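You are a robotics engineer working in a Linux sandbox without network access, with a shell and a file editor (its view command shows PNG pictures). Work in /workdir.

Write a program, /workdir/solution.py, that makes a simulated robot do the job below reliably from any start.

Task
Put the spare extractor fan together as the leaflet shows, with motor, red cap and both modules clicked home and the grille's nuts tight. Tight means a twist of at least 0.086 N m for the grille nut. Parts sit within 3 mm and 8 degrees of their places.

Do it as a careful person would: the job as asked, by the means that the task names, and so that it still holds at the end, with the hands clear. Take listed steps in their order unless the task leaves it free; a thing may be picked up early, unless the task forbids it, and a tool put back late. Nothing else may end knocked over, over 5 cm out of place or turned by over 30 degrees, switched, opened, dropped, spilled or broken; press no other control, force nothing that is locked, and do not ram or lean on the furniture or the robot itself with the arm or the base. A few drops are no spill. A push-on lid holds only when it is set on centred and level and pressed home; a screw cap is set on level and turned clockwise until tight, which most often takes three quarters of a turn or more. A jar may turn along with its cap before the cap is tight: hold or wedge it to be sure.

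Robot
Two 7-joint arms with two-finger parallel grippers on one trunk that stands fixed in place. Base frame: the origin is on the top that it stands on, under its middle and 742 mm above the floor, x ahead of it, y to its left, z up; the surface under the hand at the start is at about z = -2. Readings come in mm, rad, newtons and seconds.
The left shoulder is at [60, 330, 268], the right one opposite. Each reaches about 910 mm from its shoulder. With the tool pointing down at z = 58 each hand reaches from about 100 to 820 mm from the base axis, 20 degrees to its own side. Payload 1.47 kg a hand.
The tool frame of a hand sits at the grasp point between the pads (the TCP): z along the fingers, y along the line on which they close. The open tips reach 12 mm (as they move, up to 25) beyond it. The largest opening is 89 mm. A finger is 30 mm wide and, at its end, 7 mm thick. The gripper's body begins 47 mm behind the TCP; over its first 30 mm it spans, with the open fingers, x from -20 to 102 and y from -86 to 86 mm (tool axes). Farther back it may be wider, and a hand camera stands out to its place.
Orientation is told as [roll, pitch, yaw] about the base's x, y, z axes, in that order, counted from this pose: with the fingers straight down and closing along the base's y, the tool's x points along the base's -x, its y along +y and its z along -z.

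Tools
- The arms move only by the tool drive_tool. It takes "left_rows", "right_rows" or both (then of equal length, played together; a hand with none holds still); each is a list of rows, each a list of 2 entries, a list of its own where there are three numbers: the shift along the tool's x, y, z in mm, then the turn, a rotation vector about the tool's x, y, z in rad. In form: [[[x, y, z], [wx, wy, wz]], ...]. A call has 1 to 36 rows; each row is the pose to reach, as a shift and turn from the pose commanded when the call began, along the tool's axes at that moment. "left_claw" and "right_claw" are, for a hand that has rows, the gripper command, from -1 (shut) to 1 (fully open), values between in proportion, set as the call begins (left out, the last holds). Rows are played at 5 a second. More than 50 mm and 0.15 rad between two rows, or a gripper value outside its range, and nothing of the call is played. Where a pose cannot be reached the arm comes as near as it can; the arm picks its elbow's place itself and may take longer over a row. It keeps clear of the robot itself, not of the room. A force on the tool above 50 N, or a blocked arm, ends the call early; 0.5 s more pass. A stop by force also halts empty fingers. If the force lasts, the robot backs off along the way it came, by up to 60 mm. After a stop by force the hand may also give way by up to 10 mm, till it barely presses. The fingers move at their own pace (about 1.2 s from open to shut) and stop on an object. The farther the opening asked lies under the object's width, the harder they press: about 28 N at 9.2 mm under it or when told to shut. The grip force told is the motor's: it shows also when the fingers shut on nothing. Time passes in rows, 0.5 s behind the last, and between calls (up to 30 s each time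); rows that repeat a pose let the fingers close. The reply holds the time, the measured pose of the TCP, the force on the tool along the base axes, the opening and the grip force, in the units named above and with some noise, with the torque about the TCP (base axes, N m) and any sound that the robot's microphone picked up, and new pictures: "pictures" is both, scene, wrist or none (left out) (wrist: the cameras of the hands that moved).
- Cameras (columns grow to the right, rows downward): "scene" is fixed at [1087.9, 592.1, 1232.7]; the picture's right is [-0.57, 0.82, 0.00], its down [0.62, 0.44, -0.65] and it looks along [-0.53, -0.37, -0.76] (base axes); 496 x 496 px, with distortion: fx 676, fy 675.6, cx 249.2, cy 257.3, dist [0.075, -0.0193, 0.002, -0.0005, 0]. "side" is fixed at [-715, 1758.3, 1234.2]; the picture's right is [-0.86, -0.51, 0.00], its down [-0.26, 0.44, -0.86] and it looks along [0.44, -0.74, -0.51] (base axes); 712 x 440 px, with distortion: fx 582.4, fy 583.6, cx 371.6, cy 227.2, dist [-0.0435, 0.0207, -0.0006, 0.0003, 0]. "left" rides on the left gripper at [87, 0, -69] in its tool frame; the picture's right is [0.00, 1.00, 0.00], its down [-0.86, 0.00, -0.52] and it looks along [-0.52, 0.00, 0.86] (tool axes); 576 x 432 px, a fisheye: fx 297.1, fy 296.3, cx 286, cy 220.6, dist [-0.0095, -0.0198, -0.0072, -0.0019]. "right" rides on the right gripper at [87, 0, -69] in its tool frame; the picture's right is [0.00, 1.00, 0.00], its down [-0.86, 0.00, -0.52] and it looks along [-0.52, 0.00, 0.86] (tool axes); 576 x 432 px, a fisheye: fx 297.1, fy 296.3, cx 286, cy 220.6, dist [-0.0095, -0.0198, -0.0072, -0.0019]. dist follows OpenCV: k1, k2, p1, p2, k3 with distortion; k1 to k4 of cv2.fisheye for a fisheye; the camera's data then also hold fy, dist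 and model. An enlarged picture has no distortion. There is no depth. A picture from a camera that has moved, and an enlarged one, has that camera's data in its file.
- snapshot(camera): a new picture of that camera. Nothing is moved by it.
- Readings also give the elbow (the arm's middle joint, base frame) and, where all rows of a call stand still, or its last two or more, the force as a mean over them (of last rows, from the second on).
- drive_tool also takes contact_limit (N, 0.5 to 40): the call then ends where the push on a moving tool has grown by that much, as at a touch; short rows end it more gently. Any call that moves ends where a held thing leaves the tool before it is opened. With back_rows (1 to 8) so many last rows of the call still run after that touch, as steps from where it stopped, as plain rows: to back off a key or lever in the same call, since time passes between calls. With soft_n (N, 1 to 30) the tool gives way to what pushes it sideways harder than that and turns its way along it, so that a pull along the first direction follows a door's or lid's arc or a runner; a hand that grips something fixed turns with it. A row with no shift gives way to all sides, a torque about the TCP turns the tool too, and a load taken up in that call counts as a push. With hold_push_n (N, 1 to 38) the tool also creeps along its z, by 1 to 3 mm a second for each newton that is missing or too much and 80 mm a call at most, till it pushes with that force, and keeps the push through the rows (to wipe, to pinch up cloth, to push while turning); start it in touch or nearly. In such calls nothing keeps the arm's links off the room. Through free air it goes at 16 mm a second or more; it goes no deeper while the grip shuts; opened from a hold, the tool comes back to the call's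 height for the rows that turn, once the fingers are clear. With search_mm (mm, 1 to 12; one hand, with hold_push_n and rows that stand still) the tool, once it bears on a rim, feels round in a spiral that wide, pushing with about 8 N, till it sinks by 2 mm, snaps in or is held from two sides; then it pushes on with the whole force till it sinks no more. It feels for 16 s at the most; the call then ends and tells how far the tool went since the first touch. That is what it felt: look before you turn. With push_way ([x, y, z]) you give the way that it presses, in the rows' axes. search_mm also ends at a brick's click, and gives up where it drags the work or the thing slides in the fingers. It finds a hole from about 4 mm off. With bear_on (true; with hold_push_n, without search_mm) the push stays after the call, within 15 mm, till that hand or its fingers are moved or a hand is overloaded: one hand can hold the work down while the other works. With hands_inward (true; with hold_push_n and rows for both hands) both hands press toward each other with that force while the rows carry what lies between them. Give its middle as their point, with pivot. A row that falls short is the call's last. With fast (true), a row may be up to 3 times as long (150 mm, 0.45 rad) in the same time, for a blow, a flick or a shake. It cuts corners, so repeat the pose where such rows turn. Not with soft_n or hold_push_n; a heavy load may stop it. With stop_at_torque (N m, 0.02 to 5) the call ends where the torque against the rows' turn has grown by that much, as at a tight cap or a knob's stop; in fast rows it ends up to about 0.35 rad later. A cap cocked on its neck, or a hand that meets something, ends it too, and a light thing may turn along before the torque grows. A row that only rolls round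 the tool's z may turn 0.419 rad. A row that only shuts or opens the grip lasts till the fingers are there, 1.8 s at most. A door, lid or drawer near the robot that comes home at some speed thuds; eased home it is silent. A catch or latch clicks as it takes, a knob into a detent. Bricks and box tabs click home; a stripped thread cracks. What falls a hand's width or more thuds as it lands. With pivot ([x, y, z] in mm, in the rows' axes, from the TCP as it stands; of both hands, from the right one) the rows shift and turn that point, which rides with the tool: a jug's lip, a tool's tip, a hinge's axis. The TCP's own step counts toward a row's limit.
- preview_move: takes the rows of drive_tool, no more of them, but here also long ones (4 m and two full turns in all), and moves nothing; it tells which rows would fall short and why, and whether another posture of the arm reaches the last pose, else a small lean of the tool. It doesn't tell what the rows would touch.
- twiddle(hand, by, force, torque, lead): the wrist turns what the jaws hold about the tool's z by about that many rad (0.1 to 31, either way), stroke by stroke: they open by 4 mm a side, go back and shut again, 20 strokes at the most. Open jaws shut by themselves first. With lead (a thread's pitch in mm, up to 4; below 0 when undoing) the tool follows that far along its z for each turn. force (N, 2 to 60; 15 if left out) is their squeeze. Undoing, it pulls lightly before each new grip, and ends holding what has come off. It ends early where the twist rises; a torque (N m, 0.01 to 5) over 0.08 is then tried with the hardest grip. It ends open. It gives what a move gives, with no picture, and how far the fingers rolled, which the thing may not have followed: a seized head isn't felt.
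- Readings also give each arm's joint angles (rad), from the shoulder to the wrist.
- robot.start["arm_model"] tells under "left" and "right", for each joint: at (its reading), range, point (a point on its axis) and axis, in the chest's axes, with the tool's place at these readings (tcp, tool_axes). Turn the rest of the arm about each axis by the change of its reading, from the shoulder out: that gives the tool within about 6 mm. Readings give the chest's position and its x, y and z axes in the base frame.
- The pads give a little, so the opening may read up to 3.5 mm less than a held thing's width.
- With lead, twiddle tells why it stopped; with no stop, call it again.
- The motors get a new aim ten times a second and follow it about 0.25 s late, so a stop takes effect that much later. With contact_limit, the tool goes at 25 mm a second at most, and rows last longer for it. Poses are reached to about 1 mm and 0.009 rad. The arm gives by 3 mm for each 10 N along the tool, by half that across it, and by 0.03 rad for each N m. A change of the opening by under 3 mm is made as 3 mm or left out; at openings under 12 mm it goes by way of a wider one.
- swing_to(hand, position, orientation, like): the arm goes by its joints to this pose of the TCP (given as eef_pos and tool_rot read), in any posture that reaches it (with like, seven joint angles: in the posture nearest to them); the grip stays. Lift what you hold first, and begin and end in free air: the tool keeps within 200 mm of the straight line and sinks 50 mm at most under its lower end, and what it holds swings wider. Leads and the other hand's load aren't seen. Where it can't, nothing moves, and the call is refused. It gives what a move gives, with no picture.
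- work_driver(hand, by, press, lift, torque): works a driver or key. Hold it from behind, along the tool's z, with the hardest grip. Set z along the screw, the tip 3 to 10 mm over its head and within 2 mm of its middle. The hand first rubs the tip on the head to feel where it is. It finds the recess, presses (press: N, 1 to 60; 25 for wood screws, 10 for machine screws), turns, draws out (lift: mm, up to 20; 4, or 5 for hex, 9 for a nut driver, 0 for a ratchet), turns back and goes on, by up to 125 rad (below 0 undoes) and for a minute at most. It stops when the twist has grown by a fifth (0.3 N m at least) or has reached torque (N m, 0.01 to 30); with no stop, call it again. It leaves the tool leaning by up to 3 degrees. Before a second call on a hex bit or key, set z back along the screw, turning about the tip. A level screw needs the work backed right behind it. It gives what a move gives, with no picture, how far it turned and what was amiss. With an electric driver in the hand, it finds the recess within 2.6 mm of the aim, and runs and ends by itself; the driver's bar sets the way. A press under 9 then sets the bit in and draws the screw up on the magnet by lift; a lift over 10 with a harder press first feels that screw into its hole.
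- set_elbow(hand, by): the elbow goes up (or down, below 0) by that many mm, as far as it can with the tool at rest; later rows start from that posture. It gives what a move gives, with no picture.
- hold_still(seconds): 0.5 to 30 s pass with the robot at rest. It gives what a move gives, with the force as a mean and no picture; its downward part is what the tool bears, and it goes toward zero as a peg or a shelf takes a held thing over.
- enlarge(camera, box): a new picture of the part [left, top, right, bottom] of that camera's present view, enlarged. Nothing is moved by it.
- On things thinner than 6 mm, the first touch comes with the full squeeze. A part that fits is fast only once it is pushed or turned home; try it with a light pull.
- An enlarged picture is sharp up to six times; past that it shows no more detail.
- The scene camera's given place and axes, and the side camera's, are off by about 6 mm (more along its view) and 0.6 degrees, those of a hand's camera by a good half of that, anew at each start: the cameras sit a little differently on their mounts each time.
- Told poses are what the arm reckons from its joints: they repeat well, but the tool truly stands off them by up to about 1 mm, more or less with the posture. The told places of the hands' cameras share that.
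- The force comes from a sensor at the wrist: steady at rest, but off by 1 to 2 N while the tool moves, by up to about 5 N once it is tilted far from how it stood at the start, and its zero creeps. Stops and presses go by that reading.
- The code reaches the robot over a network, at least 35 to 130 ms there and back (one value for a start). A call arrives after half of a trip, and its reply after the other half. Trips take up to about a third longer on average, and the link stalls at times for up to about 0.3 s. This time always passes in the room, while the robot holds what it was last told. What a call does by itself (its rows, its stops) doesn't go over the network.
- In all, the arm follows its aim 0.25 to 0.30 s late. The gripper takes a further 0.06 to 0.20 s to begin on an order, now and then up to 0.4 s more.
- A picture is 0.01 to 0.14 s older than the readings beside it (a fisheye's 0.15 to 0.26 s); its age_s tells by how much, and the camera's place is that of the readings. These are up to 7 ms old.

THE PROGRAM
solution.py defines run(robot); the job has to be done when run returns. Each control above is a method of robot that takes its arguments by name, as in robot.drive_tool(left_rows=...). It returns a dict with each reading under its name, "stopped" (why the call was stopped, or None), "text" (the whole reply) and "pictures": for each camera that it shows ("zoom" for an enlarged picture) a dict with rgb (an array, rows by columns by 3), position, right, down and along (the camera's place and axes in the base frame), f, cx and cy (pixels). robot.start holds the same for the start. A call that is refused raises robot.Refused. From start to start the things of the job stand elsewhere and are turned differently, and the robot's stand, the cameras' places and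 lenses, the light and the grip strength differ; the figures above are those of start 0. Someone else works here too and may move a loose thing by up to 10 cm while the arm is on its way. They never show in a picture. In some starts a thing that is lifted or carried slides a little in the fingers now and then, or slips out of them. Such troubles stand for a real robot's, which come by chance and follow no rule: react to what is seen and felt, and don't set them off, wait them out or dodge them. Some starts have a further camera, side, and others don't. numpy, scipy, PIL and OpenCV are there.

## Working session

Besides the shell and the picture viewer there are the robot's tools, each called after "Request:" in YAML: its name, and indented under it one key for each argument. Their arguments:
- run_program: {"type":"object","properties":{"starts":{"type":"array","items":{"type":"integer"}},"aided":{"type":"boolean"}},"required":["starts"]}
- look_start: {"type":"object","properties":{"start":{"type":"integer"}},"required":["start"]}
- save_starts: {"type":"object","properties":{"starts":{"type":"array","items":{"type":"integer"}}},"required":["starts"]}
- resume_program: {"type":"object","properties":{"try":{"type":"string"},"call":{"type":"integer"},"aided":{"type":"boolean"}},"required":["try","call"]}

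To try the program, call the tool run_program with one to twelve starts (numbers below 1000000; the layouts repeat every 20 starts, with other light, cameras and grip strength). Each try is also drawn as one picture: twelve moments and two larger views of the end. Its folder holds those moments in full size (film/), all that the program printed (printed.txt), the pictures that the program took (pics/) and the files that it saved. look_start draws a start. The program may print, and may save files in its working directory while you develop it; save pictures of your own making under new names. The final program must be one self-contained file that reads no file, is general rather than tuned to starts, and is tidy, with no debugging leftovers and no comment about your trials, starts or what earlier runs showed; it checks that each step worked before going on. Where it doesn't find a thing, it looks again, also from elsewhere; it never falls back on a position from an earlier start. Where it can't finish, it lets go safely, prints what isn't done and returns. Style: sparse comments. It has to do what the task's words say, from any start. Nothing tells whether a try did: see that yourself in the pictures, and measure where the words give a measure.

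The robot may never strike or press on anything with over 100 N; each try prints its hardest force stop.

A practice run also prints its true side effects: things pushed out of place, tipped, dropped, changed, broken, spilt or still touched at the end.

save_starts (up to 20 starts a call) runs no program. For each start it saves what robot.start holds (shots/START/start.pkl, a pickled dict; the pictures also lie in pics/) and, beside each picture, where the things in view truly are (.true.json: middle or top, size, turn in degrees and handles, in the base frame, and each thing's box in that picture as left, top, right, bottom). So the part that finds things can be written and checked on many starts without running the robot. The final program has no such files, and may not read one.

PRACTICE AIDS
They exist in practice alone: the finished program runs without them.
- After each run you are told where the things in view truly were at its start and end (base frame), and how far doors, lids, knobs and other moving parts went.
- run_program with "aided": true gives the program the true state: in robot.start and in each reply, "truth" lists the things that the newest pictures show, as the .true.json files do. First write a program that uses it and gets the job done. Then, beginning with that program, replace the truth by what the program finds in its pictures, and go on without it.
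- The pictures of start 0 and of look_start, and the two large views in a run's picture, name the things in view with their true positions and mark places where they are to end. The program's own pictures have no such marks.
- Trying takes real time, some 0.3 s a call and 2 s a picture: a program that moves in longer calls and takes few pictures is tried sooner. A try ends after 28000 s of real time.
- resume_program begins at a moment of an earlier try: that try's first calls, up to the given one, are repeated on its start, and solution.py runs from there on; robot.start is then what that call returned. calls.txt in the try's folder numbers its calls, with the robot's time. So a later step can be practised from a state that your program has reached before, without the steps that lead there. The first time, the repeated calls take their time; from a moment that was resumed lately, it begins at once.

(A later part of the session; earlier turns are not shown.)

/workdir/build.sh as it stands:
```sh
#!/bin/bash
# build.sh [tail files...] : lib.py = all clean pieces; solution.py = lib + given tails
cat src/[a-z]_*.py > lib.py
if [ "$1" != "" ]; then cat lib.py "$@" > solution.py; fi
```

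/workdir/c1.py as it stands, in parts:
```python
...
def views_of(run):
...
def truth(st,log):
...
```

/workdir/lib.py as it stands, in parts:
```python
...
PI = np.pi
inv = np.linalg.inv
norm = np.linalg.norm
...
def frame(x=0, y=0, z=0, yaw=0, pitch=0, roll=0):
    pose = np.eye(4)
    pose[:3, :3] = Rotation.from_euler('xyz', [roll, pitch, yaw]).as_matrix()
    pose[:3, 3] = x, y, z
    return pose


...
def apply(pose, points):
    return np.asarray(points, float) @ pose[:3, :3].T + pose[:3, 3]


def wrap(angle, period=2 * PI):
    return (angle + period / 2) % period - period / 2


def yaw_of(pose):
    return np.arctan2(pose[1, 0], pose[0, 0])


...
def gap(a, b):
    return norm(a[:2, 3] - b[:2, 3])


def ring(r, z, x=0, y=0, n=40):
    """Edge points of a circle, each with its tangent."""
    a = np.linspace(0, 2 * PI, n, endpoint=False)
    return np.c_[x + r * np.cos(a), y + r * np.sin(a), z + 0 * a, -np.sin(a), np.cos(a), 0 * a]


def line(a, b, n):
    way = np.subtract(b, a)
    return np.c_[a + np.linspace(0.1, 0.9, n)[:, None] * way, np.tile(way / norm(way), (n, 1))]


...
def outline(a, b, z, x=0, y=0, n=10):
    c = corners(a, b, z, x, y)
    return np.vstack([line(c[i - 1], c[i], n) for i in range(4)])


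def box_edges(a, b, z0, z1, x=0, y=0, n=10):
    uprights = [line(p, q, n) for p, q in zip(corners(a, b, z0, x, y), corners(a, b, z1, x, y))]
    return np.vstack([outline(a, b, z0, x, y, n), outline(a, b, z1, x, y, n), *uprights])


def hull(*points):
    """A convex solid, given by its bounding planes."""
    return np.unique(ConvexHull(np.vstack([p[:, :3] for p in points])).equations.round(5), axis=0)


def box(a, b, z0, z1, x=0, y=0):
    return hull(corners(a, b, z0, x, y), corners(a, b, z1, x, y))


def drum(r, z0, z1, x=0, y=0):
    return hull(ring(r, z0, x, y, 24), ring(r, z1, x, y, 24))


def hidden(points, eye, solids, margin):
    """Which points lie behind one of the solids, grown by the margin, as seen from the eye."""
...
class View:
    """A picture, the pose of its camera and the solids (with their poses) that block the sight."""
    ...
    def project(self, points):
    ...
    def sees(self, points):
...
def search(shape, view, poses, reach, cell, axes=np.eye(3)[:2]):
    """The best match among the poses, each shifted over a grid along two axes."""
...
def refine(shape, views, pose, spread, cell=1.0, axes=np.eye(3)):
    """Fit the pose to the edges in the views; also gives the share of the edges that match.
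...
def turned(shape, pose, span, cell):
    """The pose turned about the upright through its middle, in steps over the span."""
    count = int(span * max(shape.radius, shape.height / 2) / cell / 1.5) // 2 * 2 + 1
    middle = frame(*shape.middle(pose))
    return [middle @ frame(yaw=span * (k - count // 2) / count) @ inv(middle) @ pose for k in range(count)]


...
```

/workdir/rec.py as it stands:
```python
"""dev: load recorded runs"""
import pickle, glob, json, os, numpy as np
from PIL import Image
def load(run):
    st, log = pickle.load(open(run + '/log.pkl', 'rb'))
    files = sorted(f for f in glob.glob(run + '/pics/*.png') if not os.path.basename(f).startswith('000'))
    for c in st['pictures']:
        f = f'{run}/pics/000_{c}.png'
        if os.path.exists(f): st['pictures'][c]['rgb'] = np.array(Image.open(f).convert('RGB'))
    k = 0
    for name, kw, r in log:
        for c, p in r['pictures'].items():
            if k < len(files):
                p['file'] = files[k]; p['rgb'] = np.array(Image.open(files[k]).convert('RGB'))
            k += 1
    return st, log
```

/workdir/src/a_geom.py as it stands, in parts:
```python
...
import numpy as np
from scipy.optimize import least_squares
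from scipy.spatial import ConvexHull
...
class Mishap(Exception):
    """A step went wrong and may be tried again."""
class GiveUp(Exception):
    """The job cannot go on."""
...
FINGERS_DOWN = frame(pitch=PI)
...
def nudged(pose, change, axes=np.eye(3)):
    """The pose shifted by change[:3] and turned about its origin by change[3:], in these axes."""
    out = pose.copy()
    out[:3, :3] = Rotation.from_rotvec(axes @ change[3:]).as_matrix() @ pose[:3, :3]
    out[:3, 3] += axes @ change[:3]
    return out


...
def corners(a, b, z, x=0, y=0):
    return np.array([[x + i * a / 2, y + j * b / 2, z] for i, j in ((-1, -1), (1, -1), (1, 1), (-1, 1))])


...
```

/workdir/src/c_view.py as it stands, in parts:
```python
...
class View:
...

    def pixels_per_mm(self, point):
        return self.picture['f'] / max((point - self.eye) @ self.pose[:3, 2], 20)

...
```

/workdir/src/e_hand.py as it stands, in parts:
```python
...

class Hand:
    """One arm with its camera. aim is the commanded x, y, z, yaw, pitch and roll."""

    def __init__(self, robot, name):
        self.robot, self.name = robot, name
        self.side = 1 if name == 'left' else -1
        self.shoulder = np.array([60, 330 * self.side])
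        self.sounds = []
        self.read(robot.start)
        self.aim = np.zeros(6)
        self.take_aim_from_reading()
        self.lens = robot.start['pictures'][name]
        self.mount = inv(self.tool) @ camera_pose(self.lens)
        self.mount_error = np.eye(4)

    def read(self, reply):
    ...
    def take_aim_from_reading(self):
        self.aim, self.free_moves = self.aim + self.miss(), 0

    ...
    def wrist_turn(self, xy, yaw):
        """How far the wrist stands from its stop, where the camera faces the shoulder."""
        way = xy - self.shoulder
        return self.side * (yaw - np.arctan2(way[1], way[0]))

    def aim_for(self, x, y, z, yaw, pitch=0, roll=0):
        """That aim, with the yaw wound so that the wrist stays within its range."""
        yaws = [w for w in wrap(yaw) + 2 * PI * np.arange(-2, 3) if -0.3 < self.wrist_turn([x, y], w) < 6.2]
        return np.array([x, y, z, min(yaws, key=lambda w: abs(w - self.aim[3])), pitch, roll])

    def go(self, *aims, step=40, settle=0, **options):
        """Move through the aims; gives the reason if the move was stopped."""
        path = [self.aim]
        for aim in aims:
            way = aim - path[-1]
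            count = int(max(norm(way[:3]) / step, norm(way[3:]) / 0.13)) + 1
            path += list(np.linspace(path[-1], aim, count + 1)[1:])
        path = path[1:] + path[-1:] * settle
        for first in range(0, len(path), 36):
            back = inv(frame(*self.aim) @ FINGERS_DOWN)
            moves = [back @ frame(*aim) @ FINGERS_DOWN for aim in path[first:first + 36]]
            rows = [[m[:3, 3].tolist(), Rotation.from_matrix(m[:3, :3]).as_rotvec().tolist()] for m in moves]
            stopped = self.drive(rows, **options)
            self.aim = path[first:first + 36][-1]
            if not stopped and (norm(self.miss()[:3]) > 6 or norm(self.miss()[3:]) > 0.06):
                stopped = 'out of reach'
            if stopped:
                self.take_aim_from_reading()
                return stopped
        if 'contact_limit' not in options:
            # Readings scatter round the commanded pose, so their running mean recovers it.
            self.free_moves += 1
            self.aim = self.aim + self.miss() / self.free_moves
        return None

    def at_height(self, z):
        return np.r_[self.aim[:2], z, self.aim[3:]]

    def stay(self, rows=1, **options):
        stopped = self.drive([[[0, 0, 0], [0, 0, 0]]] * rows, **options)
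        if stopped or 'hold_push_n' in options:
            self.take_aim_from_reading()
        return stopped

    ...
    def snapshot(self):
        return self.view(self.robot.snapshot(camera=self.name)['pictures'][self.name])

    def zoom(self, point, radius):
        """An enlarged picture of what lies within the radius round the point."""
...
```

View /workdir/v/m.png

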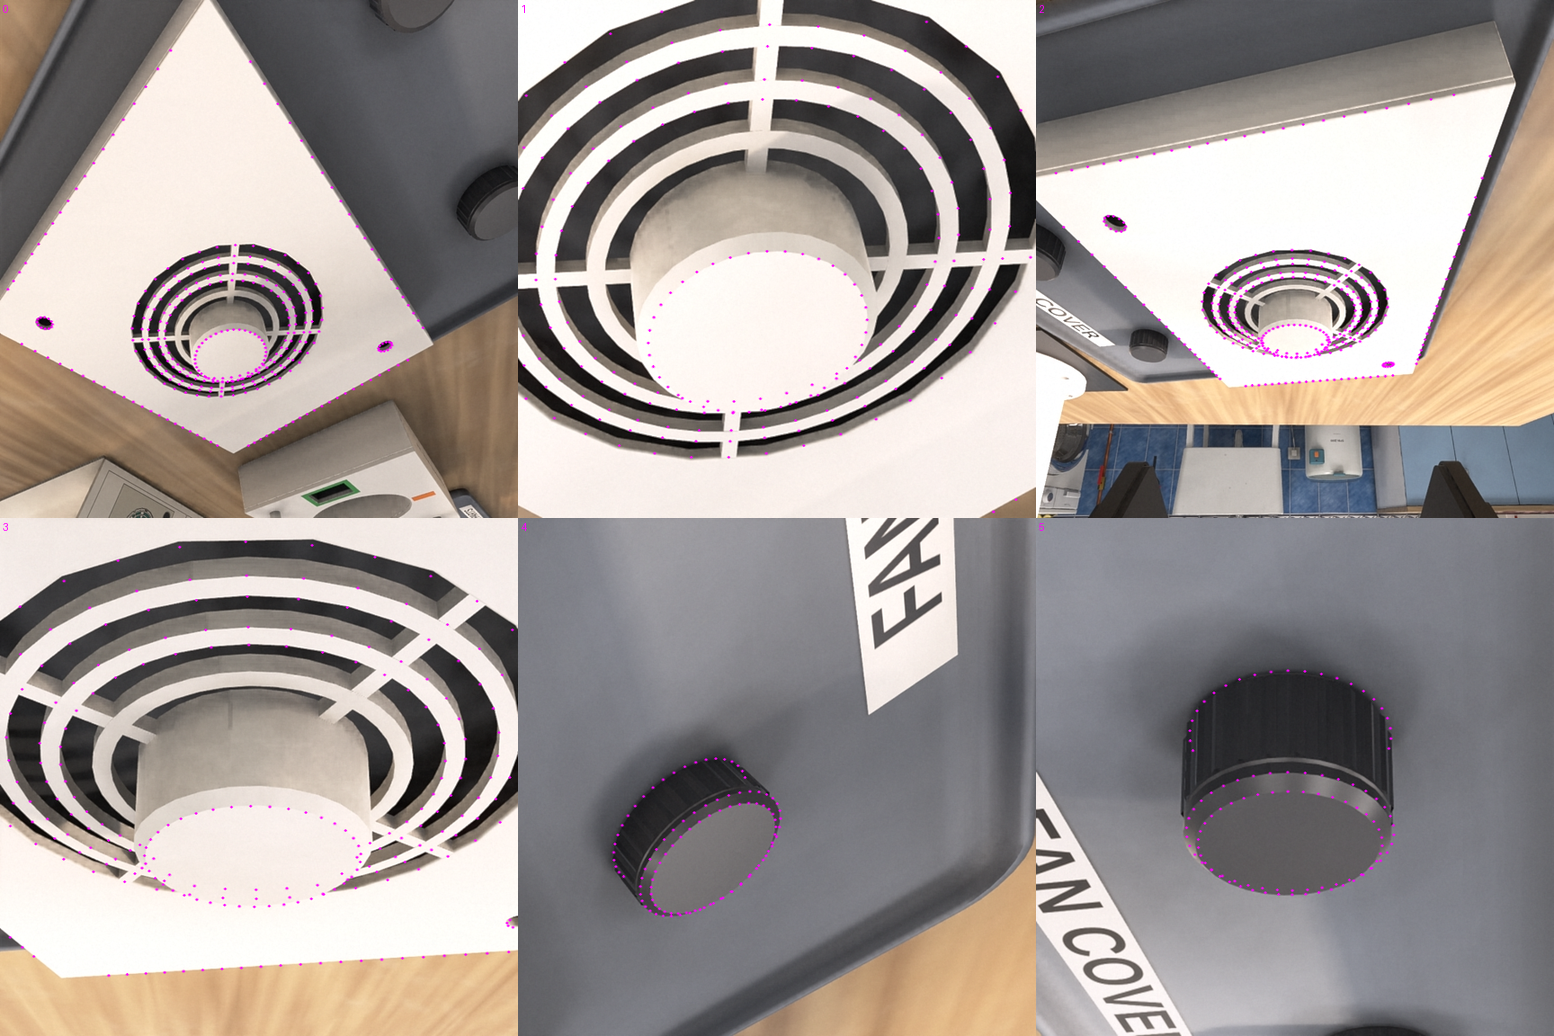

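```bash
cd /workdir && cat > src/b_models.py <<'EOF'
# ---------------------------------------------------------------- the fan's parts

TRAY = 4
DECK = 50
LID = 78
STUD_TIP = 90
STUDS = ((-55, 74), (55, -74))


def hue(degrees, width):
    def cue(rgb):
        h, s, v = cv2.split(cv2.cvtColor(rgb / 255, cv2.COLOR_RGB2HSV))
        return np.clip(2 - abs(wrap(h - degrees, 360)) / width, 0, 1) * np.clip(5 * s - 1.25, 0, 1) * (v > 0.1)
    return cue


def darkness(rgb):
    return -np.log(rgb.max(2) + 10)


def yellowness(rgb):
    return np.log((rgb[..., :2].min(2) + 10) / (rgb[..., 2] + 10)).clip(0.05)


@dataclass
class Blob:
    """From above, the cue is stronger at the inner radius than at the outer one."""
    cue: callable
    height: float
    inner: float
    outer: float


@dataclass(eq=False)
class Shape:
    """A thing's looks, with its origin in the middle of its underside."""
    name: str
    radius: float
    height: float
    period: float
    blob: Blob
    edges: list
    solids: list
    tubes: list = field(default_factory=list)

    def middle(self, pose):
        return apply(pose, [0, 0, self.height / 2])

    def seen_edges(self, pose, view):
        eye = apply(inv(pose), view.eye)
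        edges = list(self.edges)
        for r, z0, z1 in self.tubes:
            if norm(eye[:2]) > 1.5 * r:
                for side in (-1, 1):
                    a = np.arctan2(eye[1], eye[0]) + side * np.arccos(r / norm(eye[:2]))
                    x, y = r * np.cos(a), r * np.sin(a)
                    edges.append(line([x, y, z0], [x, y, z1], int((z1 - z0) / 2.5)))
        edges = np.vstack(edges)
        edges = edges[~hidden(edges[:, :3], eye, self.solids, -0.15)]
        return edges[view.sees(apply(pose, edges[:, :3]))]


def module(name, length, cue):
    return Shape(name, np.hypot(length, 24) / 2, 34, PI, Blob(cue, 24, 11, length / 2 + 13),
                 [box_edges(length, 24, 0, 33, n=12), ring(5, 33.8, n=16)], [box(length, 24, 0, 33)])


def blades():
    blade = np.array([[18, -8.2, 3.5], [42.8, -13.2, 1.8], [42.8, 13.2, 10.8], [18, 8.2, 9.1]])
    return [line(*apply(frame(yaw=2 * PI * k / 7), blade[i:i + 2]), 5) for k in range(7) for i in range(3)]


HOUSING = Shape('housing', 121, DECK, 2 * PI, Blob(darkness, DECK, 42, 54),
                [outline(150, 190, DECK, n=22), ring(48, DECK), outline(53, 33, DECK + 0.4, y=73),
                 outline(41, 33, DECK + 0.4, y=-73), outline(19, 10, DECK + 0.4, x=-59.5, n=5)],
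                [box(150, 190, 0, DECK)] + [drum(5, DECK, STUD_TIP, *s) for s in STUDS])
MOTOR = Shape('motor', 24, 62, 2 * PI, Blob(yellowness, 34, 4, 13),
              [ring(19.3, 0.5), ring(19, 30), ring(7, 32, n=24), ring(3.2, 62, n=12),
               box_edges(6, 8.8, 6, 24, x=-21.4, n=5)],
              [drum(20, 0.5, 29), drum(7, 29, 32), drum(4, 32, 61), box(6, 8.8, 6, 24, x=-21.4)],
              [(20, 1, 29), (4, 33, 61)])
IMPELLER = Shape('impeller', 45, 22, 2 * PI / 7, Blob(hue(174, 12), 10, 24, 52),
                 [ring(18.9, 21.7), ring(4.3, 21.5, n=20), *blades()], [drum(18.9, 0, 21.5)])
CAP = Shape('red cap', 12, 15.6, 0, Blob(hue(357, 9), 8, 10, 16),
            [ring(12, 0), ring(12, 10)], [drum(12, 0, 10)], [(12, 0, 10)])
TIMER = module('timer module', 44, hue(217, 12))
SENSOR = module('damp sensor module', 32, hue(122, 16))
GRILLE = Shape('grille', 121, 44, PI, Blob(darkness, 28, 46, 54),
               [outline(150, 190, 28, n=30), ring(49.5, 28)] + [ring(3.6, 28, *s, n=12) for s in STUDS],
               [box(150, 190, 0, 28), drum(20, 28, 44)])
NUT = Shape('nut', 13, 16, 0, Blob(darkness, 8, 11, 17),
            [ring(12.9, 0.1), ring(13, 14.5), ring(11.5, 16)], [hull(ring(13, 0.2), ring(13, 14.5), ring(11.5, 16))],
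            [(13.2, 1, 14)])


EOF
cat > src/d_find.py <<'EOF'
def spots(shape, views, level):
    """Places on the level where the shape's colour stands out in all the views, the likeliest first."""
    blob, cell = shape.blob, 2
    grid = np.dstack(np.meshgrid(np.arange(80, 700, cell), np.arange(-640, 640, cell), level + blob.height))
    points, merits = grid.reshape(-1, 3), []
    for view in views:
        uv = view.project(points).reshape(*grid.shape[:2], 2).astype(np.float32)
        cue = cv2.GaussianBlur(blob.cue(view.rgb.astype(np.float32)), (0, 0), 0.8)
        cue = cv2.remap(cue, uv, None, cv2.INTER_LINEAR, borderMode=cv2.BORDER_REPLICATE)
        inner, outer = (np.array([np.roll(cue, p[:2].round().astype(int), (0, 1)) for p in ring(r / cell, 0, n=20)])
                        for r in (blob.inner, blob.outer))
        merit = cv2.GaussianBlur(np.tanh((inner - outer) / 0.15).mean(0), (0, 0), (blob.outer - blob.inner) / 12)
        coarse = grid[2::5, 2::5]
        seen = view.sees(coarse.reshape(-1, 3)).reshape(coarse.shape[:2]).repeat(5, 0).repeat(5, 1)
        merits.append(np.where(seen, cv2.dilate(merit, np.ones((int(blob.inner / 16) * 2 + 3,) * 2)), np.nan))
    merit = np.nan_to_num(merits, nan=0.5).min(0) + 0.2 * np.nan_to_num(merits, nan=-0.5).mean(0)
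    merit = cv2.GaussianBlur(merit, (0, 0), 1.5)
    found = []
    while merit.max() > 0.42 and len(found) < 5:
        found.append(points[merit.argmax(), :2])
        merit[norm(grid[..., :2] - found[-1], axis=2) < blob.outer + 8] = 0
    return [frame(*xy, level) for xy in found]


def match(shape, view, guess, reach, span=2 * PI, heights=(0,)):
    """The upright pose near the guess that fits the view best, and the share of its edges that match."""
    cell = np.clip(shape.radius / 40, 1, 2.5)
    poses = [frame(z=z) @ p for z in heights for p in turned(shape, guess, min(span, shape.period), cell)]
    pose = search(shape, view, poses, reach, cell)
    return refine(shape, [view], pose, [5, 5, 1 + np.ptp(heights) / 4, 0.005, 0.005, 0.1], cell)


EOF
python3 - <<'EOF'
s=open('/workdir/src/e_hand.py').read()
s=s.replace("""        self.take_aim_from_reading()
        self.lens""","""        self.take_aim_from_reading()
        wound = robot.start[name + '_joint angles'][6] + PI - self.wrist_turn(self.aim[:2], self.aim[3])
        self.aim[3] += self.side * 2 * PI * round(wound / 2 / PI)
        self.table = None
        self.lens""")
open('/workdir/src/e_hand.py','w').write(s)
EOF
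./build.sh; python3 - <<'EOF'
import sys; sys.path.insert(0,'/workdir')
from c1 import *
import pickle
for s in range(20):
    class R: start=pickle.load(open(f'shots/{s}/start.pkl','rb'))
    print(s,[ (Hand(R,n).aim[:4],R.start[n+'_joint angles']) for n in('left','right')]) if s in (0,3,16,17) else None
cal=pickle.load(open('cal.pkl','rb'))
SH={'spare fan housing':HOUSING,'fan impeller':IMPELLER,'fan grille':GRILLE,'fan motor':MOTOR,'impeller cap':CAP,'timer module':TIMER,'damp sensor module':SENSOR,'grille nut':NUT}
D={}
for s in (0,2,4,5,7,9,11,12,14,18,19):
    st,log,V=views_of(f'runs/008_start{s}')
    T=truth(st,log); V=[v for v in V if v.kind=='snapshot']
    for name,S in SH.items():
        P=T[name]; vs=V[2:] if 'grille' in name else V[:2]
        if S is not HOUSING: vs=[View(v.picture,v.pose@cal[s,v.hand][0],v.blockers+[(HOUSING.solids,T['spare fan housing'])]) for v in vs]
        t=time.time()
        sp=spots(S,vs,-5 if S is HOUSING else P[2,3]); t1=time.time()
        d=[gap(p,P) for p in sp]; j=int(np.argmin(d))
        sh=[match(S,vs[1 if S is HOUSING else 0],p,15,heights=(-12,0,12) if S is HOUSING else (0,)) for p in sp]
        D.setdefault(name,[]).append(f'{j}/{len(sp)}:{d[j]:.0f}:{gap(sh[j][0],P):.0f},{np.degrees(wrap(yaw_of(sh[j][0])-yaw_of(P),S.period or 1e-6)):.0f}:'+','.join(f'{x[1]*100:.0f}' for x in sh))
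        if s==0: print(name,round(t1-t,2),round(time.time()-t1,2))
for k,v in D.items(): print(k,' '.join(v))
EOF
```

```text
0 [(array([419.6, 195.1, 268. ,   0. ]), [1.265, -0.456, -0.771, 2.229, -0.326, 1.267, -2.494]), (array([ 436.8, -154. ,  291.9,   -0. ]), [1.154, -0.271, -0.639, 2.079, -0.168, 1.285, -2.559])]
3 [(array([422.5, 189.1, 264. ,   0. ]), [1.274, -0.431, -0.778, 2.227, -0.314, 1.246, -2.496]), (array([ 358.3, -157.5,  334.1,    0. ]), [1.073, -0.508, -0.417, 2.166, -0.199, 1.449, -2.414])]
16 [(array([432.3 , 401.  , 316.3 ,   6.29]), [-0.859, -0.41, 0.548, 2.124, 0.216, 1.377, 2.752]), (array([459.8, -47.3, 269.2,   0. ]), [0.501, 0.044, 0.117, 1.871, -0.005, 1.229, -2.522])]
17 [(array([382.7,  82.7, 304.3,  -0. ]), [0.763, -0.248, -0.096, 2.079, -0.024, 1.309, -2.466]), (array([ 394.6, -240.6,  277.2,    0. ]), [1.105, -0.599, -0.674, 2.311, -0.37, 1.337, -2.531])]
spare fan housing 0.17 3.3
fan impeller 0.11 0.15
fan grille 0.11 0.51
fan motor 0.09 1.07
impeller cap 0.07 0.12
timer module 0.08 0.33
damp sensor module 0.07 0.17
grille nut 0.1 0.51
spare fan housing 0/5:6:5,0:100,58,30,25,37 0/5:4:3,0:94,59,36,28,36 0/5:4:1,-0:70,38,65,29,21 0/5:5:3,-0:98,38,26,60,32 0/5:10:1,0:70,21,39,37,62 0/5:6:8,0:93,33,27,58,39 0/5:6:3,0:99,25,23,34,30 0/5:4:4,1:95,32,24,62,32 0/5:8:7,0:99,59,33,33,34 0/5:7:5,-0:96,59,30,31,45 0/5:3:1,-0:99,25,27,27,60
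fan impeller 0/1:5:3,13:96 0/1:5:3,14:98 0/1:4:2,13:97 0/1:7:2,14:99 0/1:3:1,13:99 0/1:3:2,13:98 0/1:6:2,12:99 0/1:2:1,13:99 0/1:3:2,13:97 0/1:4:2,13:98 0/1:6:3,13:94
fan grille 0/5:2:2,-0:99,42,27,63,0 0/5:2:2,-0:98,26,23,42,92 0/5:1:1,-1:97,25,28,0,32 0/5:1:2,-0:97,25,51,23,21 0/5:1:1,0:97,36,22,20,34 0/5:2:1,-0:99,42,41,55,33 0/5:0:1,-0:99,57,30,39,35 0/5:2:3,0:97,35,27,32,33 0/5:1:1,-0:93,53,33,39,33 0/5:1:2,-1:100,34,36,45,42 0/5:3:2,-1:99,51,63,0,41
fan motor 0/5:1:2,-1:82,0,35,0,0 0/3:4:2,1:95,0,50 0/2:1:1,1:87,0 0/3:4:3,3:82,30,0 0/5:2:2,0:83,0,0,22,48 0/3:0:2,178:71,0,0 0/2:4:2,1:86,25 0/1:2:2,90:90 0/3:1:3,3:81,54,23 0/2:0:1,-1:83,0 0/1:0:2,103:71
impeller cap 0/1:2:1,0:100 0/1:2:2,-0:97 0/1:1:0,-0:100 0/1:2:2,-0:100 0/1:2:2,0:100 0/1:1:1,-0:100 0/1:1:1,0:100 0/1:1:1,-0:99 0/1:1:0,-0:99 0/1:1:1,0:100 0/1:3:2,-0:100
timer module 0/2:1:1,-1:88,80 0/4:6:1,1:94,47,0,65 0/1:1:0,-3:94 0/2:1:1,2:90,0 0/1:2:2,-2:100 0/2:2:1,-0:100,72 0/2:1:1,-1:90,0 0/1:1:1,2:97 0/2:5:1,-1:93,83 0/2:4:0,-1:100,0 0/1:3:2,-1:87
damp sensor module 0/1:3:2,0:100 0/2:1:2,-0:100,0 0/1:2:1,-0:92 0/1:2:1,1:86 0/1:1:2,1:94 0/1:2:1,-2:93 0/2:2:3,-1:84,55 0/1:0:1,2:90 0/1:2:1,0:100 0/1:2:1,0:100 0/1:2:1,-2:96
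grille nut 3/5:74:67,0:49,41,52,61,38 2/5:148:160,0:74,70,56,41,60 0/5:2:1,0:66,57,58,90,85 4/5:163:165,-0:45,56,45,40,61 0/5:1:1,-0:59,80,45,29,26 1/5:2:2,0:52,87,47,79,47 3/5:165:172,0:64,65,44,55,23 1/5:2:4,0:45,50,67,88,53 1/5:150:140,-0:51,57,36,47,44 3/5:92:73,-0:58,55,45,57,47 4/5:148:159,0:44,61,79,65,45
```

```bash
cd /workdir && python3 - <<'EOF'
s=open('src/d_find.py').read()
a=s.index('def match')
s=s[:a]+'''def plug_turn(view, pose):
    """The turn that brings the motor's plug to where the view shows orange."""
    around = ring(22.3, 24, n=120)[:, :3] * [-1, -1, 1]
    rgb = view.colours(apply(pose, around))
    orange = ((rgb[:, 0] - rgb[:, 2]) / (rgb[:, 0] + rgb[:, 2] + 30)).clip(0) ** 2
    return frame(yaw=2 * PI * uniform_filter1d(orange, 7, mode='wrap').argmax() / len(around))


def match(shape, view, guess, reach, span=2 * PI, heights=(0,)):
    """The upright pose near the guess that fits the view best, and the share of its edges that match."""
    cell = np.clip(shape.radius / 40, 1, 2.5)
    poses = [frame(z=z) @ p for z in heights for p in turned(shape, guess, min(span, shape.period), cell)]
    pose = search(shape, view, poses, reach, cell)
    if shape is MOTOR and span > PI:
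        pose = search(shape, view, turned(shape, pose @ plug_turn(view, pose), 0.5, cell), 2, cell)
    return refine(shape, [view], pose, [5, 5, 1 + np.ptp(heights) / 4, 0.005, 0.005, 0.1], cell)


def solve_mount(views, fits):
    """The camera's error on its mount that makes all the fits one level housing.

    Also gives that housing and the misfit that is left.
    """
    marks = corners(150, 190, DECK)

    def misfit(c):
        error, housing = nudged(np.eye(4), c[:6]), frame(*c[6:])
        offsets = [(View(v.picture, v.pose @ error).project(apply(housing, marks)) - v.project(apply(fit, marks)))
                   / v.pixels_per_mm(fit[:3, 3]) for v, fit in zip(views, fits)]
        return np.r_[np.ravel(offsets), c[:3] / 20, c[3:6] / 0.025]

    best = least_squares(misfit, np.r_[np.zeros(6), fits[0][:3, 3], yaw_of(fits[0])], x_scale='jac')
    return nudged(np.eye(4), best.x[:6]), frame(*best.x[6:]), best.fun[:-6].std()


'''
open('src/d_find.py','w').write(s)
s=open('src/a_geom.py').read()
s=s.replace("from scipy.optimize","from scipy.ndimage import uniform_filter1d\nfrom scipy.optimize")
open('src/a_geom.py','w').write(s)
s=open('src/c_view.py').read()
s=s.replace('''    def pixels_per_mm(''','''    def colours(self, points):
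        at = self.project(points)[None].astype(np.float32)
        return cv2.remap(self.rgb, at, None, cv2.INTER_LINEAR)[0].astype(np.float32)

    def pixels_per_mm(''')
open('src/c_view.py','w').write(s)
EOF
cat > src/f_job.py <<'EOF'
# ---------------------------------------------------------------- the job

HIGH = 300
CARRY = 104
TIPS = 24.5


@dataclass(eq=False)
class Step:
    """A part and its seat in the housing.

    entry: how far over its seat it meets the rim; tips: the height of the finger tips on it;
    grips: its width for each turn of the hand against it.
    """
    name: str
    shape: Shape
    seat: np.ndarray
    fastening: str
    entry: float
    tips: float
    grips: dict


def all_round(width):
    return {k * PI / 6: width for k in range(12)}


def across(length):
    return {0: 24, PI: 24, PI / 2: length, -PI / 2: length}


STEPS = [Step('motor', MOTOR, frame(z=4), 'click', 14, 18, {a + b: 40 for a in (0, PI) for b in (0, -0.4, 0.4)}),
         Step('impeller', IMPELLER, frame(z=36), 'rest', 30, 13, all_round(37.3)),
         Step('red cap', CAP, frame(z=58.5), 'click', 7.5, 2.5, all_round(24)),
         Step('damp sensor module', SENSOR, frame(0, -73, 36), 'click', 14, 20, across(32)),
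         Step('timer module', TIMER, frame(0, 73, 36), 'click', 14, 20, across(44)),
         Step('grille', GRILLE, frame(z=DECK), 'rest', 12, 31, {0.64: 40, 0.64 + PI: 40}),
         Step('first nut', NUT, frame(*STUDS[0], LID), 'thread', 12, 3, all_round(26)),
         Step('second nut', NUT, frame(*STUDS[1], LID), 'thread', 12, 3, all_round(26))]


class Job:
    def __init__(self, robot):
        self.robot = robot
        self.left, self.right = Hand(robot, 'left'), Hand(robot, 'right')
        self.housing = None
        self.done = []

    def other(self, hand):
        return self.left if hand is self.right else self.right

    def assembly(self):
        if self.housing is None:
            return []
        return [(HOUSING.solids, self.housing)] + [(s.shape.solids, self.housing @ s.seat) for s in self.done]

    # -- moving

    def move(self, hand, *aims, **options):
        stopped = hand.go(*aims, **options)
        if stopped:
            raise Mishap(f'the {hand.name} hand was stopped: {stopped}')

    def travel(self, hand, aim, height=0, **options):
        """Up, across and down."""
        height = max(height, aim[2], min(hand.aim[2], HIGH))
        self.move(hand, hand.at_height(height), np.r_[aim[:2], height, aim[3:]], aim, settle=2, **options)

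    def park(self, hand):
        aim = hand.aim_for(320, 440 * hand.side, HIGH, 0.8 * hand.side)
        if norm(aim - hand.aim) > 5:
            self.travel(hand, aim, opening=89)

    def strain(self, hand, aim):
        """How awkward a pose is: near the robot, the housing, the leaflet's side or the wrist's stops."""
        camera = apply(frame(*aim), [-100, 0, 0])[:2]
        posts = norm(camera - [[60, 330], [60, -330], [-20, 0]], axis=1)
        turn = hand.wrist_turn(aim[:2], aim[3])
        strain = np.sum((170 - posts).clip(0) / 15) + max(0, camera[0] - self.housing[0, 3] - 70) / 25
        strain += 6 * max(0, 0.3 - turn, turn - 5.7)
        marks = np.vstack([outline(150, 190, DECK)[:, :3], corners(150, 190, DECK), np.c_[STUDS, [STUD_TIP] * 2]])
        marks = apply(inv(frame(*aim) @ FINGERS_DOWN) @ self.housing, marks)
        room = min((marks @ p[:, :3].T + p[:, 3]).max(1).min() for p in HAND_BULK)
        return strain + max(0, 6 - room) / 3

    # -- looking

    def survey(self, hand, shape, levels, first_y):
        """Places where the shape may be, seen from one viewpoint after the other."""
        for x, y in ((335, first_y), (335, 230 - first_y), (400, 400), (300, first_y - 60), (335, -130)):
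            views = []
            for aside in (-70, 70):
                side = hand.side * (y + aside)
                yaw = np.arctan2(side - hand.shoulder[1], x - 60) + 0.3 * hand.side if y > 200 else 0
                self.travel(hand, hand.aim_for(x, side, HIGH, yaw, 0.18), opening=89)
                views.append(hand.snapshot())
                if shape is not HOUSING:
                    views[-1].blockers += self.assembly()
            for level in levels:
                yield from spots(shape, views, level)

    def find_housing(self, hand):
        for spot in self.survey(hand, HOUSING, [-5], 60):
            pose, share = match(HOUSING, hand.zoom(HOUSING.middle(spot), 150), spot, 15, heights=(-14, 0, 14))
            if share > 0.66:
                self.housing = pose
                return
        raise GiveUp('the housing was not found')

    def calibrate(self, hand):
        """Learn how the camera sits on its mount, and the table's height, from views of the housing."""
        for _ in range(4):
            if self.housing is None:
                self.find_housing(hand)
            views, fits = [], []
            for yaw, pitch, aside in ((0.1, 0.45, 0), (1.3, 0, 50), (2.6, 0, -50)):
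                x, y, _ = apply(frame(*self.housing[:2, 3], 0, yaw * hand.side), [15, aside * hand.side, 0])
                self.travel(hand, hand.aim_for(x, y, 170, yaw * hand.side, pitch), opening=89)
                views.append(hand.zoom(apply(self.housing, [0, 0, DECK]), 130))
                views[-1].blockers += self.assembly()[1:]
                fits.append(match(HOUSING, views[-1], self.housing, 25, 0.2, range(-30, 31, 6)))
            error, self.housing, misfit = solve_mount(views, [pose for pose, _ in fits])
            if misfit < 0.5 and min(share for _, share in fits) > 0.7:
                hand.mount_error, hand.table = hand.mount_error @ error, self.housing[2, 3]
                return
            self.housing = None
        raise GiveUp(f'the {hand.name} camera could not be calibrated')

    def locate_housing(self, hand, blockers=()):
        """Measure the housing afresh; once the grille covers it, by the grille."""
        covered = any(step.shape is GRILLE for step in self.done)
        shape, base = (GRILLE, frame(z=DECK)) if covered else (HOUSING, frame())
        view = hand.snapshot()
        view.blockers += [*blockers, *(b for b in self.assembly()[1:] if b[0] is not GRILLE.solids)]
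        guess = frame(*self.housing[:2, 3], hand.table, yaw_of(self.housing)) @ base
        for reach, span in ((8, 0.12), (30, 0.5)):
            pose, share = match(shape, view, guess, reach, span)
            if share > 0.75:
                self.housing = frame(*pose[:3, 3], yaw_of(pose)) @ inv(base)
                return
        raise Mishap('the housing is not where it was')

    def find_part(self, hand, shape):
        for spot in self.survey(hand, shape, [hand.table + TRAY], 230):
            pose, share = match(shape, hand.zoom(shape.middle(spot), shape.radius + 35), spot, 12)
            if share > 0.6:
                return pose
        raise GiveUp(f'the {shape.name} was not found')

    def look_in_hand(self, hand, shape, held, watcher=None):
        """The part's pose in the tool frame, measured afresh."""
        pose, axes = hand.tool @ held, hand.tool[:3, :3]
        view = (watcher or hand).zoom(shape.middle(pose), max(shape.radius, shape.height / 2) + 14)
        pose, share = refine(shape, [view], pose, [1, 0.3, 0.2, 0.005, 0.02, 0.03], 1, axes)
        if share < 0.6:
            raise Mishap(f'the {shape.name} does not sit right in the fingers')
        return inv(hand.tool) @ pose

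    # -- taking

    def seat_aims(self, hand, step, held):
        """The ways to hold the part in its seat, each with a cost for going against the housing's way round."""
        count = {0: 12, IMPELLER.period: 14, PI: 2}.get(step.shape.period, 1)
        for k in range(count):
            goal = self.housing @ step.seat @ frame(yaw=2 * PI * k / count)
            yield frame(yaw=2 * PI * k / count), hand.aim_at(goal @ inv(held)), 3 * (count == 2 and k)

    def best_seating(self, hand, step, held, yaw):
        return min(((cost + self.strain(hand, aim) + 0.3 * abs(aim[3] - yaw), turn)
                    for turn, aim, cost in self.seat_aims(hand, step, held)), key=lambda way: way[0])

    def best_grip(self, hand, step, pose):
        def cost(turn):
            aim = hand.aim_for(*apply(pose, [0, 0, step.tips + TIPS]), yaw_of(pose) + turn)
            held = inv(frame(*aim) @ FINGERS_DOWN) @ pose
            return (self.strain(hand, aim) + self.best_seating(hand, step, held, aim[3])[0]
                    + 0.15 * abs(aim[3] - hand.aim[3]))
        return min(step.grips, key=cost)

    def take(self, hand, step):
        shape = step.shape
        pose = self.find_part(hand, shape)
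        if shape.period == PI:
            pose = frame(*pose[:3, 3], wrap(yaw_of(pose), PI))
        turn = self.best_grip(hand, step, pose)
        width = step.grips[turn]

        def over(height):
            return hand.aim_for(*pose[:2, 3], pose[2, 3] + height + TIPS, yaw_of(pose) + turn)

        self.travel(hand, over(165), opening=89)
        views = [hand.zoom(shape.middle(pose), shape.radius + 22)]
        pose, share = match(shape, views[0], pose, 8, 0.3)
        if share > 0.6:
            self.move(hand, over(shape.height + 12), settle=2)
            views.append(hand.zoom(shape.middle(pose), shape.radius + 22))
            pose, share = max((refine(shape, views, sunk(pose, views[0], z), [2, 2, 1, 0.02, 0.02, 0.05])
                               for z in (hand.table, hand.table + TRAY)), key=lambda fit: fit[1])
        if share < 0.6:
            raise Mishap(f'the {shape.name} is not where it was')
        self.move(hand, over(shape.height + 5), opening=width + 20, settle=3)
        hand.go(over(step.tips), step=5, contact_limit=6)
        if hand.at[2] > over(step.tips)[2] + 2:
            raise Mishap(f'the fingers met something on their way to the {shape.name}')
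        hand.stay(2, opening=width - 12)
        if abs(hand.opening - width + 1) > 3:
            raise Mishap(f'the fingers missed the {shape.name}')
        held = inv(hand.tool) @ frame(*pose[:3, 3], yaw_of(pose))
        held[1, 3] = 0
        return held if shape is GRILLE else self.look_in_hand(hand, shape, held)

    # -- putting in place

    def height_over_seat(self, hand, step, held):
        return (hand.tool @ held)[2, 3] - (self.housing @ step.seat)[2, 3]

    def insert(self, hand, step, held):
        shape = step.shape
        turn = self.best_seating(hand, step, held, hand.aim[3])[1]

        def over(height):
            return hand.aim_at(frame(z=height) @ self.housing @ step.seat @ turn @ inv(held))

        self.travel(hand, over(CARRY - step.seat[2, 3]), step=25)
        for height in (max(step.entry + 8, DECK + 6 - step.seat[2, 3]), step.entry + 3, step.entry + 3):
            if shape is GRILLE:
                held = self.look_in_hand(hand, shape, held, self.other(hand))
            else:
                self.locate_housing(hand, [(shape.solids, hand.tool @ held)])
            self.move(hand, over(height), step=15, settle=2)
            if shape is not GRILLE:
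                held = self.look_in_hand(hand, shape, held)
                self.locate_housing(hand, [(shape.solids, hand.tool @ held)])
            hand.go(over(step.entry + 3), step=5, contact_limit=4)
            hand.go(over(-2), step=1.5, contact_limit=4)
            if self.height_over_seat(hand, step, held) < step.entry - 2.5:
                return held
            self.move(hand, over(step.entry + 3), settle=2)
        raise Mishap(f'the {step.name} did not go in')

    def fit(self, step):
        hand = self.left if step.seat[2, 3] < DECK or step.shape is CAP else self.right
        self.park(self.other(hand))
        if hand.table is None:
            self.calibrate(hand)
        held = self.take(hand, step)
        held = self.insert(hand, step, held)
        if step.fastening == 'click':
            hand.stay(8, hold_push_n=25)
        hand.stay(2, opening=hand.opening + 9)
        self.move(hand, hand.at_height(170), settle=2)
        self.locate_housing(hand)
        self.done.append(step)

    def work(self):
        for step in STEPS:
            self.fit(step)


def run(robot):
    Job(robot).work()
EOF
python3 - <<'EOF'
s=open('/workdir/src/e_hand.py').read()
s=s.replace('''    def go(self''','''    def aim_at(self, tool):
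        angles = Rotation.from_matrix((tool @ FINGERS_DOWN)[:3, :3]).as_euler('xyz')
        return self.aim_for(*tool[:3, 3], *angles[::-1])

    def go(self''')
s=s.replace('''class Hand:''','''HAND_BULK = [box(30, 84, -47, 25), box(40, 140, -80, -15), box(130, 60, -110, -47, x=45)]


class Hand:''')
open('/workdir/src/e_hand.py','w').write(s)
s=open('/workdir/src/d_find.py').read()
s=s.replace('''def solve_mount''','''def sunk(pose, view, z):
    """The pose moved along the line of sight to that height."""
    ray = pose[:3, 3] - view.eye
    return frame(*ray * (z - pose[2, 3]) / ray[2]) @ pose


def solve_mount''')
open('/workdir/src/d_find.py','w').write(s)
EOF
cat > src/devtail.py <<'EOF'


# ---- development only
import pickle as _pickle, time as _time, traceback as _tb, sys as _sys
_T = open('trace.txt', 'w')
def _say(*a):
    print(*a, file=_T, flush=True)
def _p6(p):
    return ' '.join(f'{v:.1f}' for v in np.r_[p[:3, 3], np.degrees(Rotation.from_matrix(p[:3, :3]).as_euler('xyz'))])
class _Recorder:
    def __init__(s, robot):
        s.robot, s.start, s.Refused, s.log = robot, robot.start, robot.Refused, []
    def __getattr__(s, name):
        def call(**kw):
            r = getattr(s.robot, name)(**kw)
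            slim = dict(r); slim['pictures'] = {c: {k: v for k, v in p.items() if k != 'rgb'} for c, p in r.get('pictures', {}).items()}
            s.log.append((name, kw, slim))
            for p in r.get('pictures', {}).values(): p['call'] = len(s.log)
            h = kw.get('hand') or ('left' if 'left_rows' in kw else 'right')
            opt = ' '.join(f'{k.replace(h + "_", "")}={len(v) if "rows" in k else round(v, 2) if isinstance(v, float) else v}' for k, v in kw.items() if k != 'hand')
            if h + '_eef_pos' in r:
                more = [l for l in r['text'].split('\n') if not l.startswith(('time', 'left_', 'right_', 'chest', 'left joints', 'right joints'))]
                _say(len(s.log), h[0].upper(), '' if name == 'drive_tool' else name, opt, '>', *r[h + '_eef_pos'], '|', *r[h + '_tool_rot'], 'F', *r.get(h + '_mean force', r[h + '_wrist_force']), 'Tz', r[h + '_wrist_torque'][2], 'w', r[h + '_width'], *more)
            elif name == 'preview_move':
                _say(len(s.log), name, slim)
            return r
        return call
_fits = []
_refine = refine
def refine(shape, views, pose, *a, **k):
    p, sh = _refine(shape, views, pose, *a, **k)
    who = _sys._getframe(1)
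    while who.f_code.co_name in ('match', '<genexpr>', '<listcomp>'): who = who.f_back
    _say('    fit', len(_fits), who.f_code.co_name, shape.name, _p6(p), f'{sh:.2f}')
    _fits.append((who.f_code.co_name, shape.name, pose, p, sh, [(v.picture.get('call'), v.pose, v.blockers) for v in views]))
    return p, sh
_run = run
def run(robot):
    global _REC
    _REC = _Recorder(robot); t0 = _time.time()
    try:
        _run(_REC)
    except Exception:
        _say(_tb.format_exc()); print(_tb.format_exc()[-400:])
    finally:
        st = dict(robot.start); st['pictures'] = {c: {k: v for k, v in p.items() if k != 'rgb'} for c, p in st.get('pictures', {}).items()}
        _pickle.dump((st, _REC.log), open('log.pkl', 'wb')); _pickle.dump(_fits, open('fits.pkl', 'wb'))
        print('wall', round(_time.time() - t0), 'cpu', round(_time.process_time()))
EOF
cat > src/x1.py <<'EOF'


def run(robot):
    j = Job(robot); L, R = j.left, j.right
    j.park(R); j.calibrate(L); j.park(L); j.calibrate(R)
    _pickle.dump((L.mount, L.mount_error, L.table, R.mount, R.mount_error, R.table, j.housing), open('state.pkl', 'wb'))
    step = STEPS[5]
    H = j.housing
    j.travel(R, R.aim_for(*H[:2, 3], 160, yaw_of(H) + 0.64 + PI)); j.locate_housing(R); HR = j.housing
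    held = j.take(R, step)
    j.travel(L, L.aim_for(H[0, 3] + 10, H[1, 3] + 215, 220, 0.1, 0.3, -0.75), opening=89)
    v = L.zoom(apply(H, [0, 0, 80]), 140); HL, sh = match(HOUSING, v, H, 8, 0.1, (-3, 0, 3))
    R.snapshot()
    over = lambda h: R.aim_at(frame(z=h) @ HR @ step.seat @ inv(held))
    j.travel(R, over(54), step=25)
    j.move(R, over(44), settle=2)
    v = L.zoom(apply(H, [0, 0, 80]), 140); v.blockers.append((HAND_BULK, R.tool)); G, sh = match(GRILLE, v, R.tool @ held, 8, 0.1, (-3, 0, 3))
    _say('rel', _p6(inv(HL) @ G))
    v = R.snapshot(); refine(GRILLE, [v], R.tool @ held, [2, 2, 2, .02, .02, .05]); _say('exp', _p6(R.tool @ held))
    for h in (30, 20, 10, -2):
        s = R.go(over(h), step=1.5, contact_limit=4)
        _say('h', j.height_over_seat(R, step, held))
        if s: break
    v = L.zoom(apply(H, [0, 0, 80]), 140); v.blockers.append((HAND_BULK, R.tool)); G, sh = match(GRILLE, v, R.tool @ held, 8, 0.1, (-3, 0, 3))
    _say('rel', _p6(inv(HL) @ G))
    R.stay(2, opening=52); j.move(R, R.at_height(180), settle=2); j.done.append(step)
    v = L.zoom(apply(H, [0, 0, 80]), 140); G, sh = match(GRILLE, v, HL @ step.seat, 8, 0.1, (-3, 0, 3))
    _say('rel', _p6(inv(HL) @ G))
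    j.locate_housing(R)
    j.park(L)
    step = STEPS[7]
    held = j.take(R, step); _say('held', _p6(FINGERS_DOWN @ held))
    turn = j.best_seating(R, step, held, R.aim[3])[1]
    over = lambda h: R.aim_at(frame(z=h) @ j.housing @ step.seat @ turn @ inv(held))
    j.travel(R, over(30), step=25)
    j.locate_housing(R, [(NUT.solids, R.tool @ held)]); held = j.look_in_hand(R, NUT, held)
    R.zoom(apply(j.housing @ step.seat, [0, 0, 15]), 35)
    j.move(R, over(16), settle=2)
    R.go(over(-2), step=1, contact_limit=3); _say('h', j.height_over_seat(R, step, held))
    R.zoom(apply(j.housing @ step.seat, [0, 0, 15]), 35)
EOF
./build.sh src/x1.py src/devtail.py; python3 -c "import ast;ast.parse(open('solution.py').read())"; ls src
```

```text
a_geom.py
b_models.py
c_view.py
d_find.py
devtail.py
e_hand.py
f_job.py
x1.py
```

Request:
run_program:
  starts: [0]
  aided: true

```text
start 0: the program ran to its end; ended at 101 s after 60 calls; force stops 0; side effects: none; picture: runs/009_start0/film.png
truly, at the start (base frame, mm): spare fan housing middle [346.0, 60.0, 43.0], turned -87.0 degrees; fan impeller middle [419.0, 393.0, 13.0], turned -83.0 degrees; fan grille middle [332.0, -208.0, 24.0], turned -81.0 degrees; fan motor middle [313.0, 262.0, 33.0], turned -83.0 degrees; impeller cap middle [306.0, 332.0, 9.0], turned -83.0 degrees; timer module middle [297.0, 401.0, 19.0], turned -83.0 degrees; damp sensor module middle [434.0, 278.0, 19.0], turned -83.0 degrees; grille nut middle [203.0, -177.0, 10.0], turned -81.0 degrees; grille nut middle [218.0, -276.0, 10.0], turned -81.0 degrees; fan leaflet middle [617.0, 66.0, 130.0], turned -95.0 degrees; fan parts tray middle [366.0, 335.0, 4.0], turned -83.0 degrees; fan cover tray middle [287.0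, -215.0, 4.0], turned -81.0 degrees
truly, at the end (base frame, mm): spare fan housing middle [346.0, 60.0, 43.0], turned -87.0 degrees; fan impeller middle [419.0, 393.0, 13.0], turned -83.0 degrees; fan grille middle [347.0, 60.0, 70.0], turned -87.0 degrees; fan motor middle [313.0, 262.0, 33.0], turned -83.0 degrees; impeller cap middle [306.0, 332.0, 9.0], turned -83.0 degrees; timer module middle [297.0, 401.0, 19.0], turned -83.0 degrees; damp sensor module middle [434.0, 278.0, 19.0], turned -83.0 degrees; grille nut middle [203.0, -177.0, 10.0], turned -81.0 degrees; grille nut middle [218.0, -276.0, 10.0], turned -81.0 degrees; fan cover tray middle [287.0, -215.0, 4.0], turned -81.0 degrees; fan parts tray middle [366.0, 335.0, 4.0], turned -83.0 degrees; ironing tray middle [523.0, -370.0, -190.0], turned -94.0 degrees
 step); _say('held', _p6(FINGERS_DOWN @ held))
  File "solution.py", line 742, in take
    self.move(hand, over(shape.height + 5), opening=width + 20, settle=3)
    ~~~~~~~~~^^^^^^^^^^^^^^^^^^^^^^^^^^^^^^^^^^^^^^^^^^^^^^^^^^^^^^^^^^^^
  File "solution.py", line 603, in move
    raise Mishap(f'the {hand.name} hand was stopped: {stopped}')
<run_path>.Mishap: the right hand was stopped: out of reach

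wall 139 cpu 4
```

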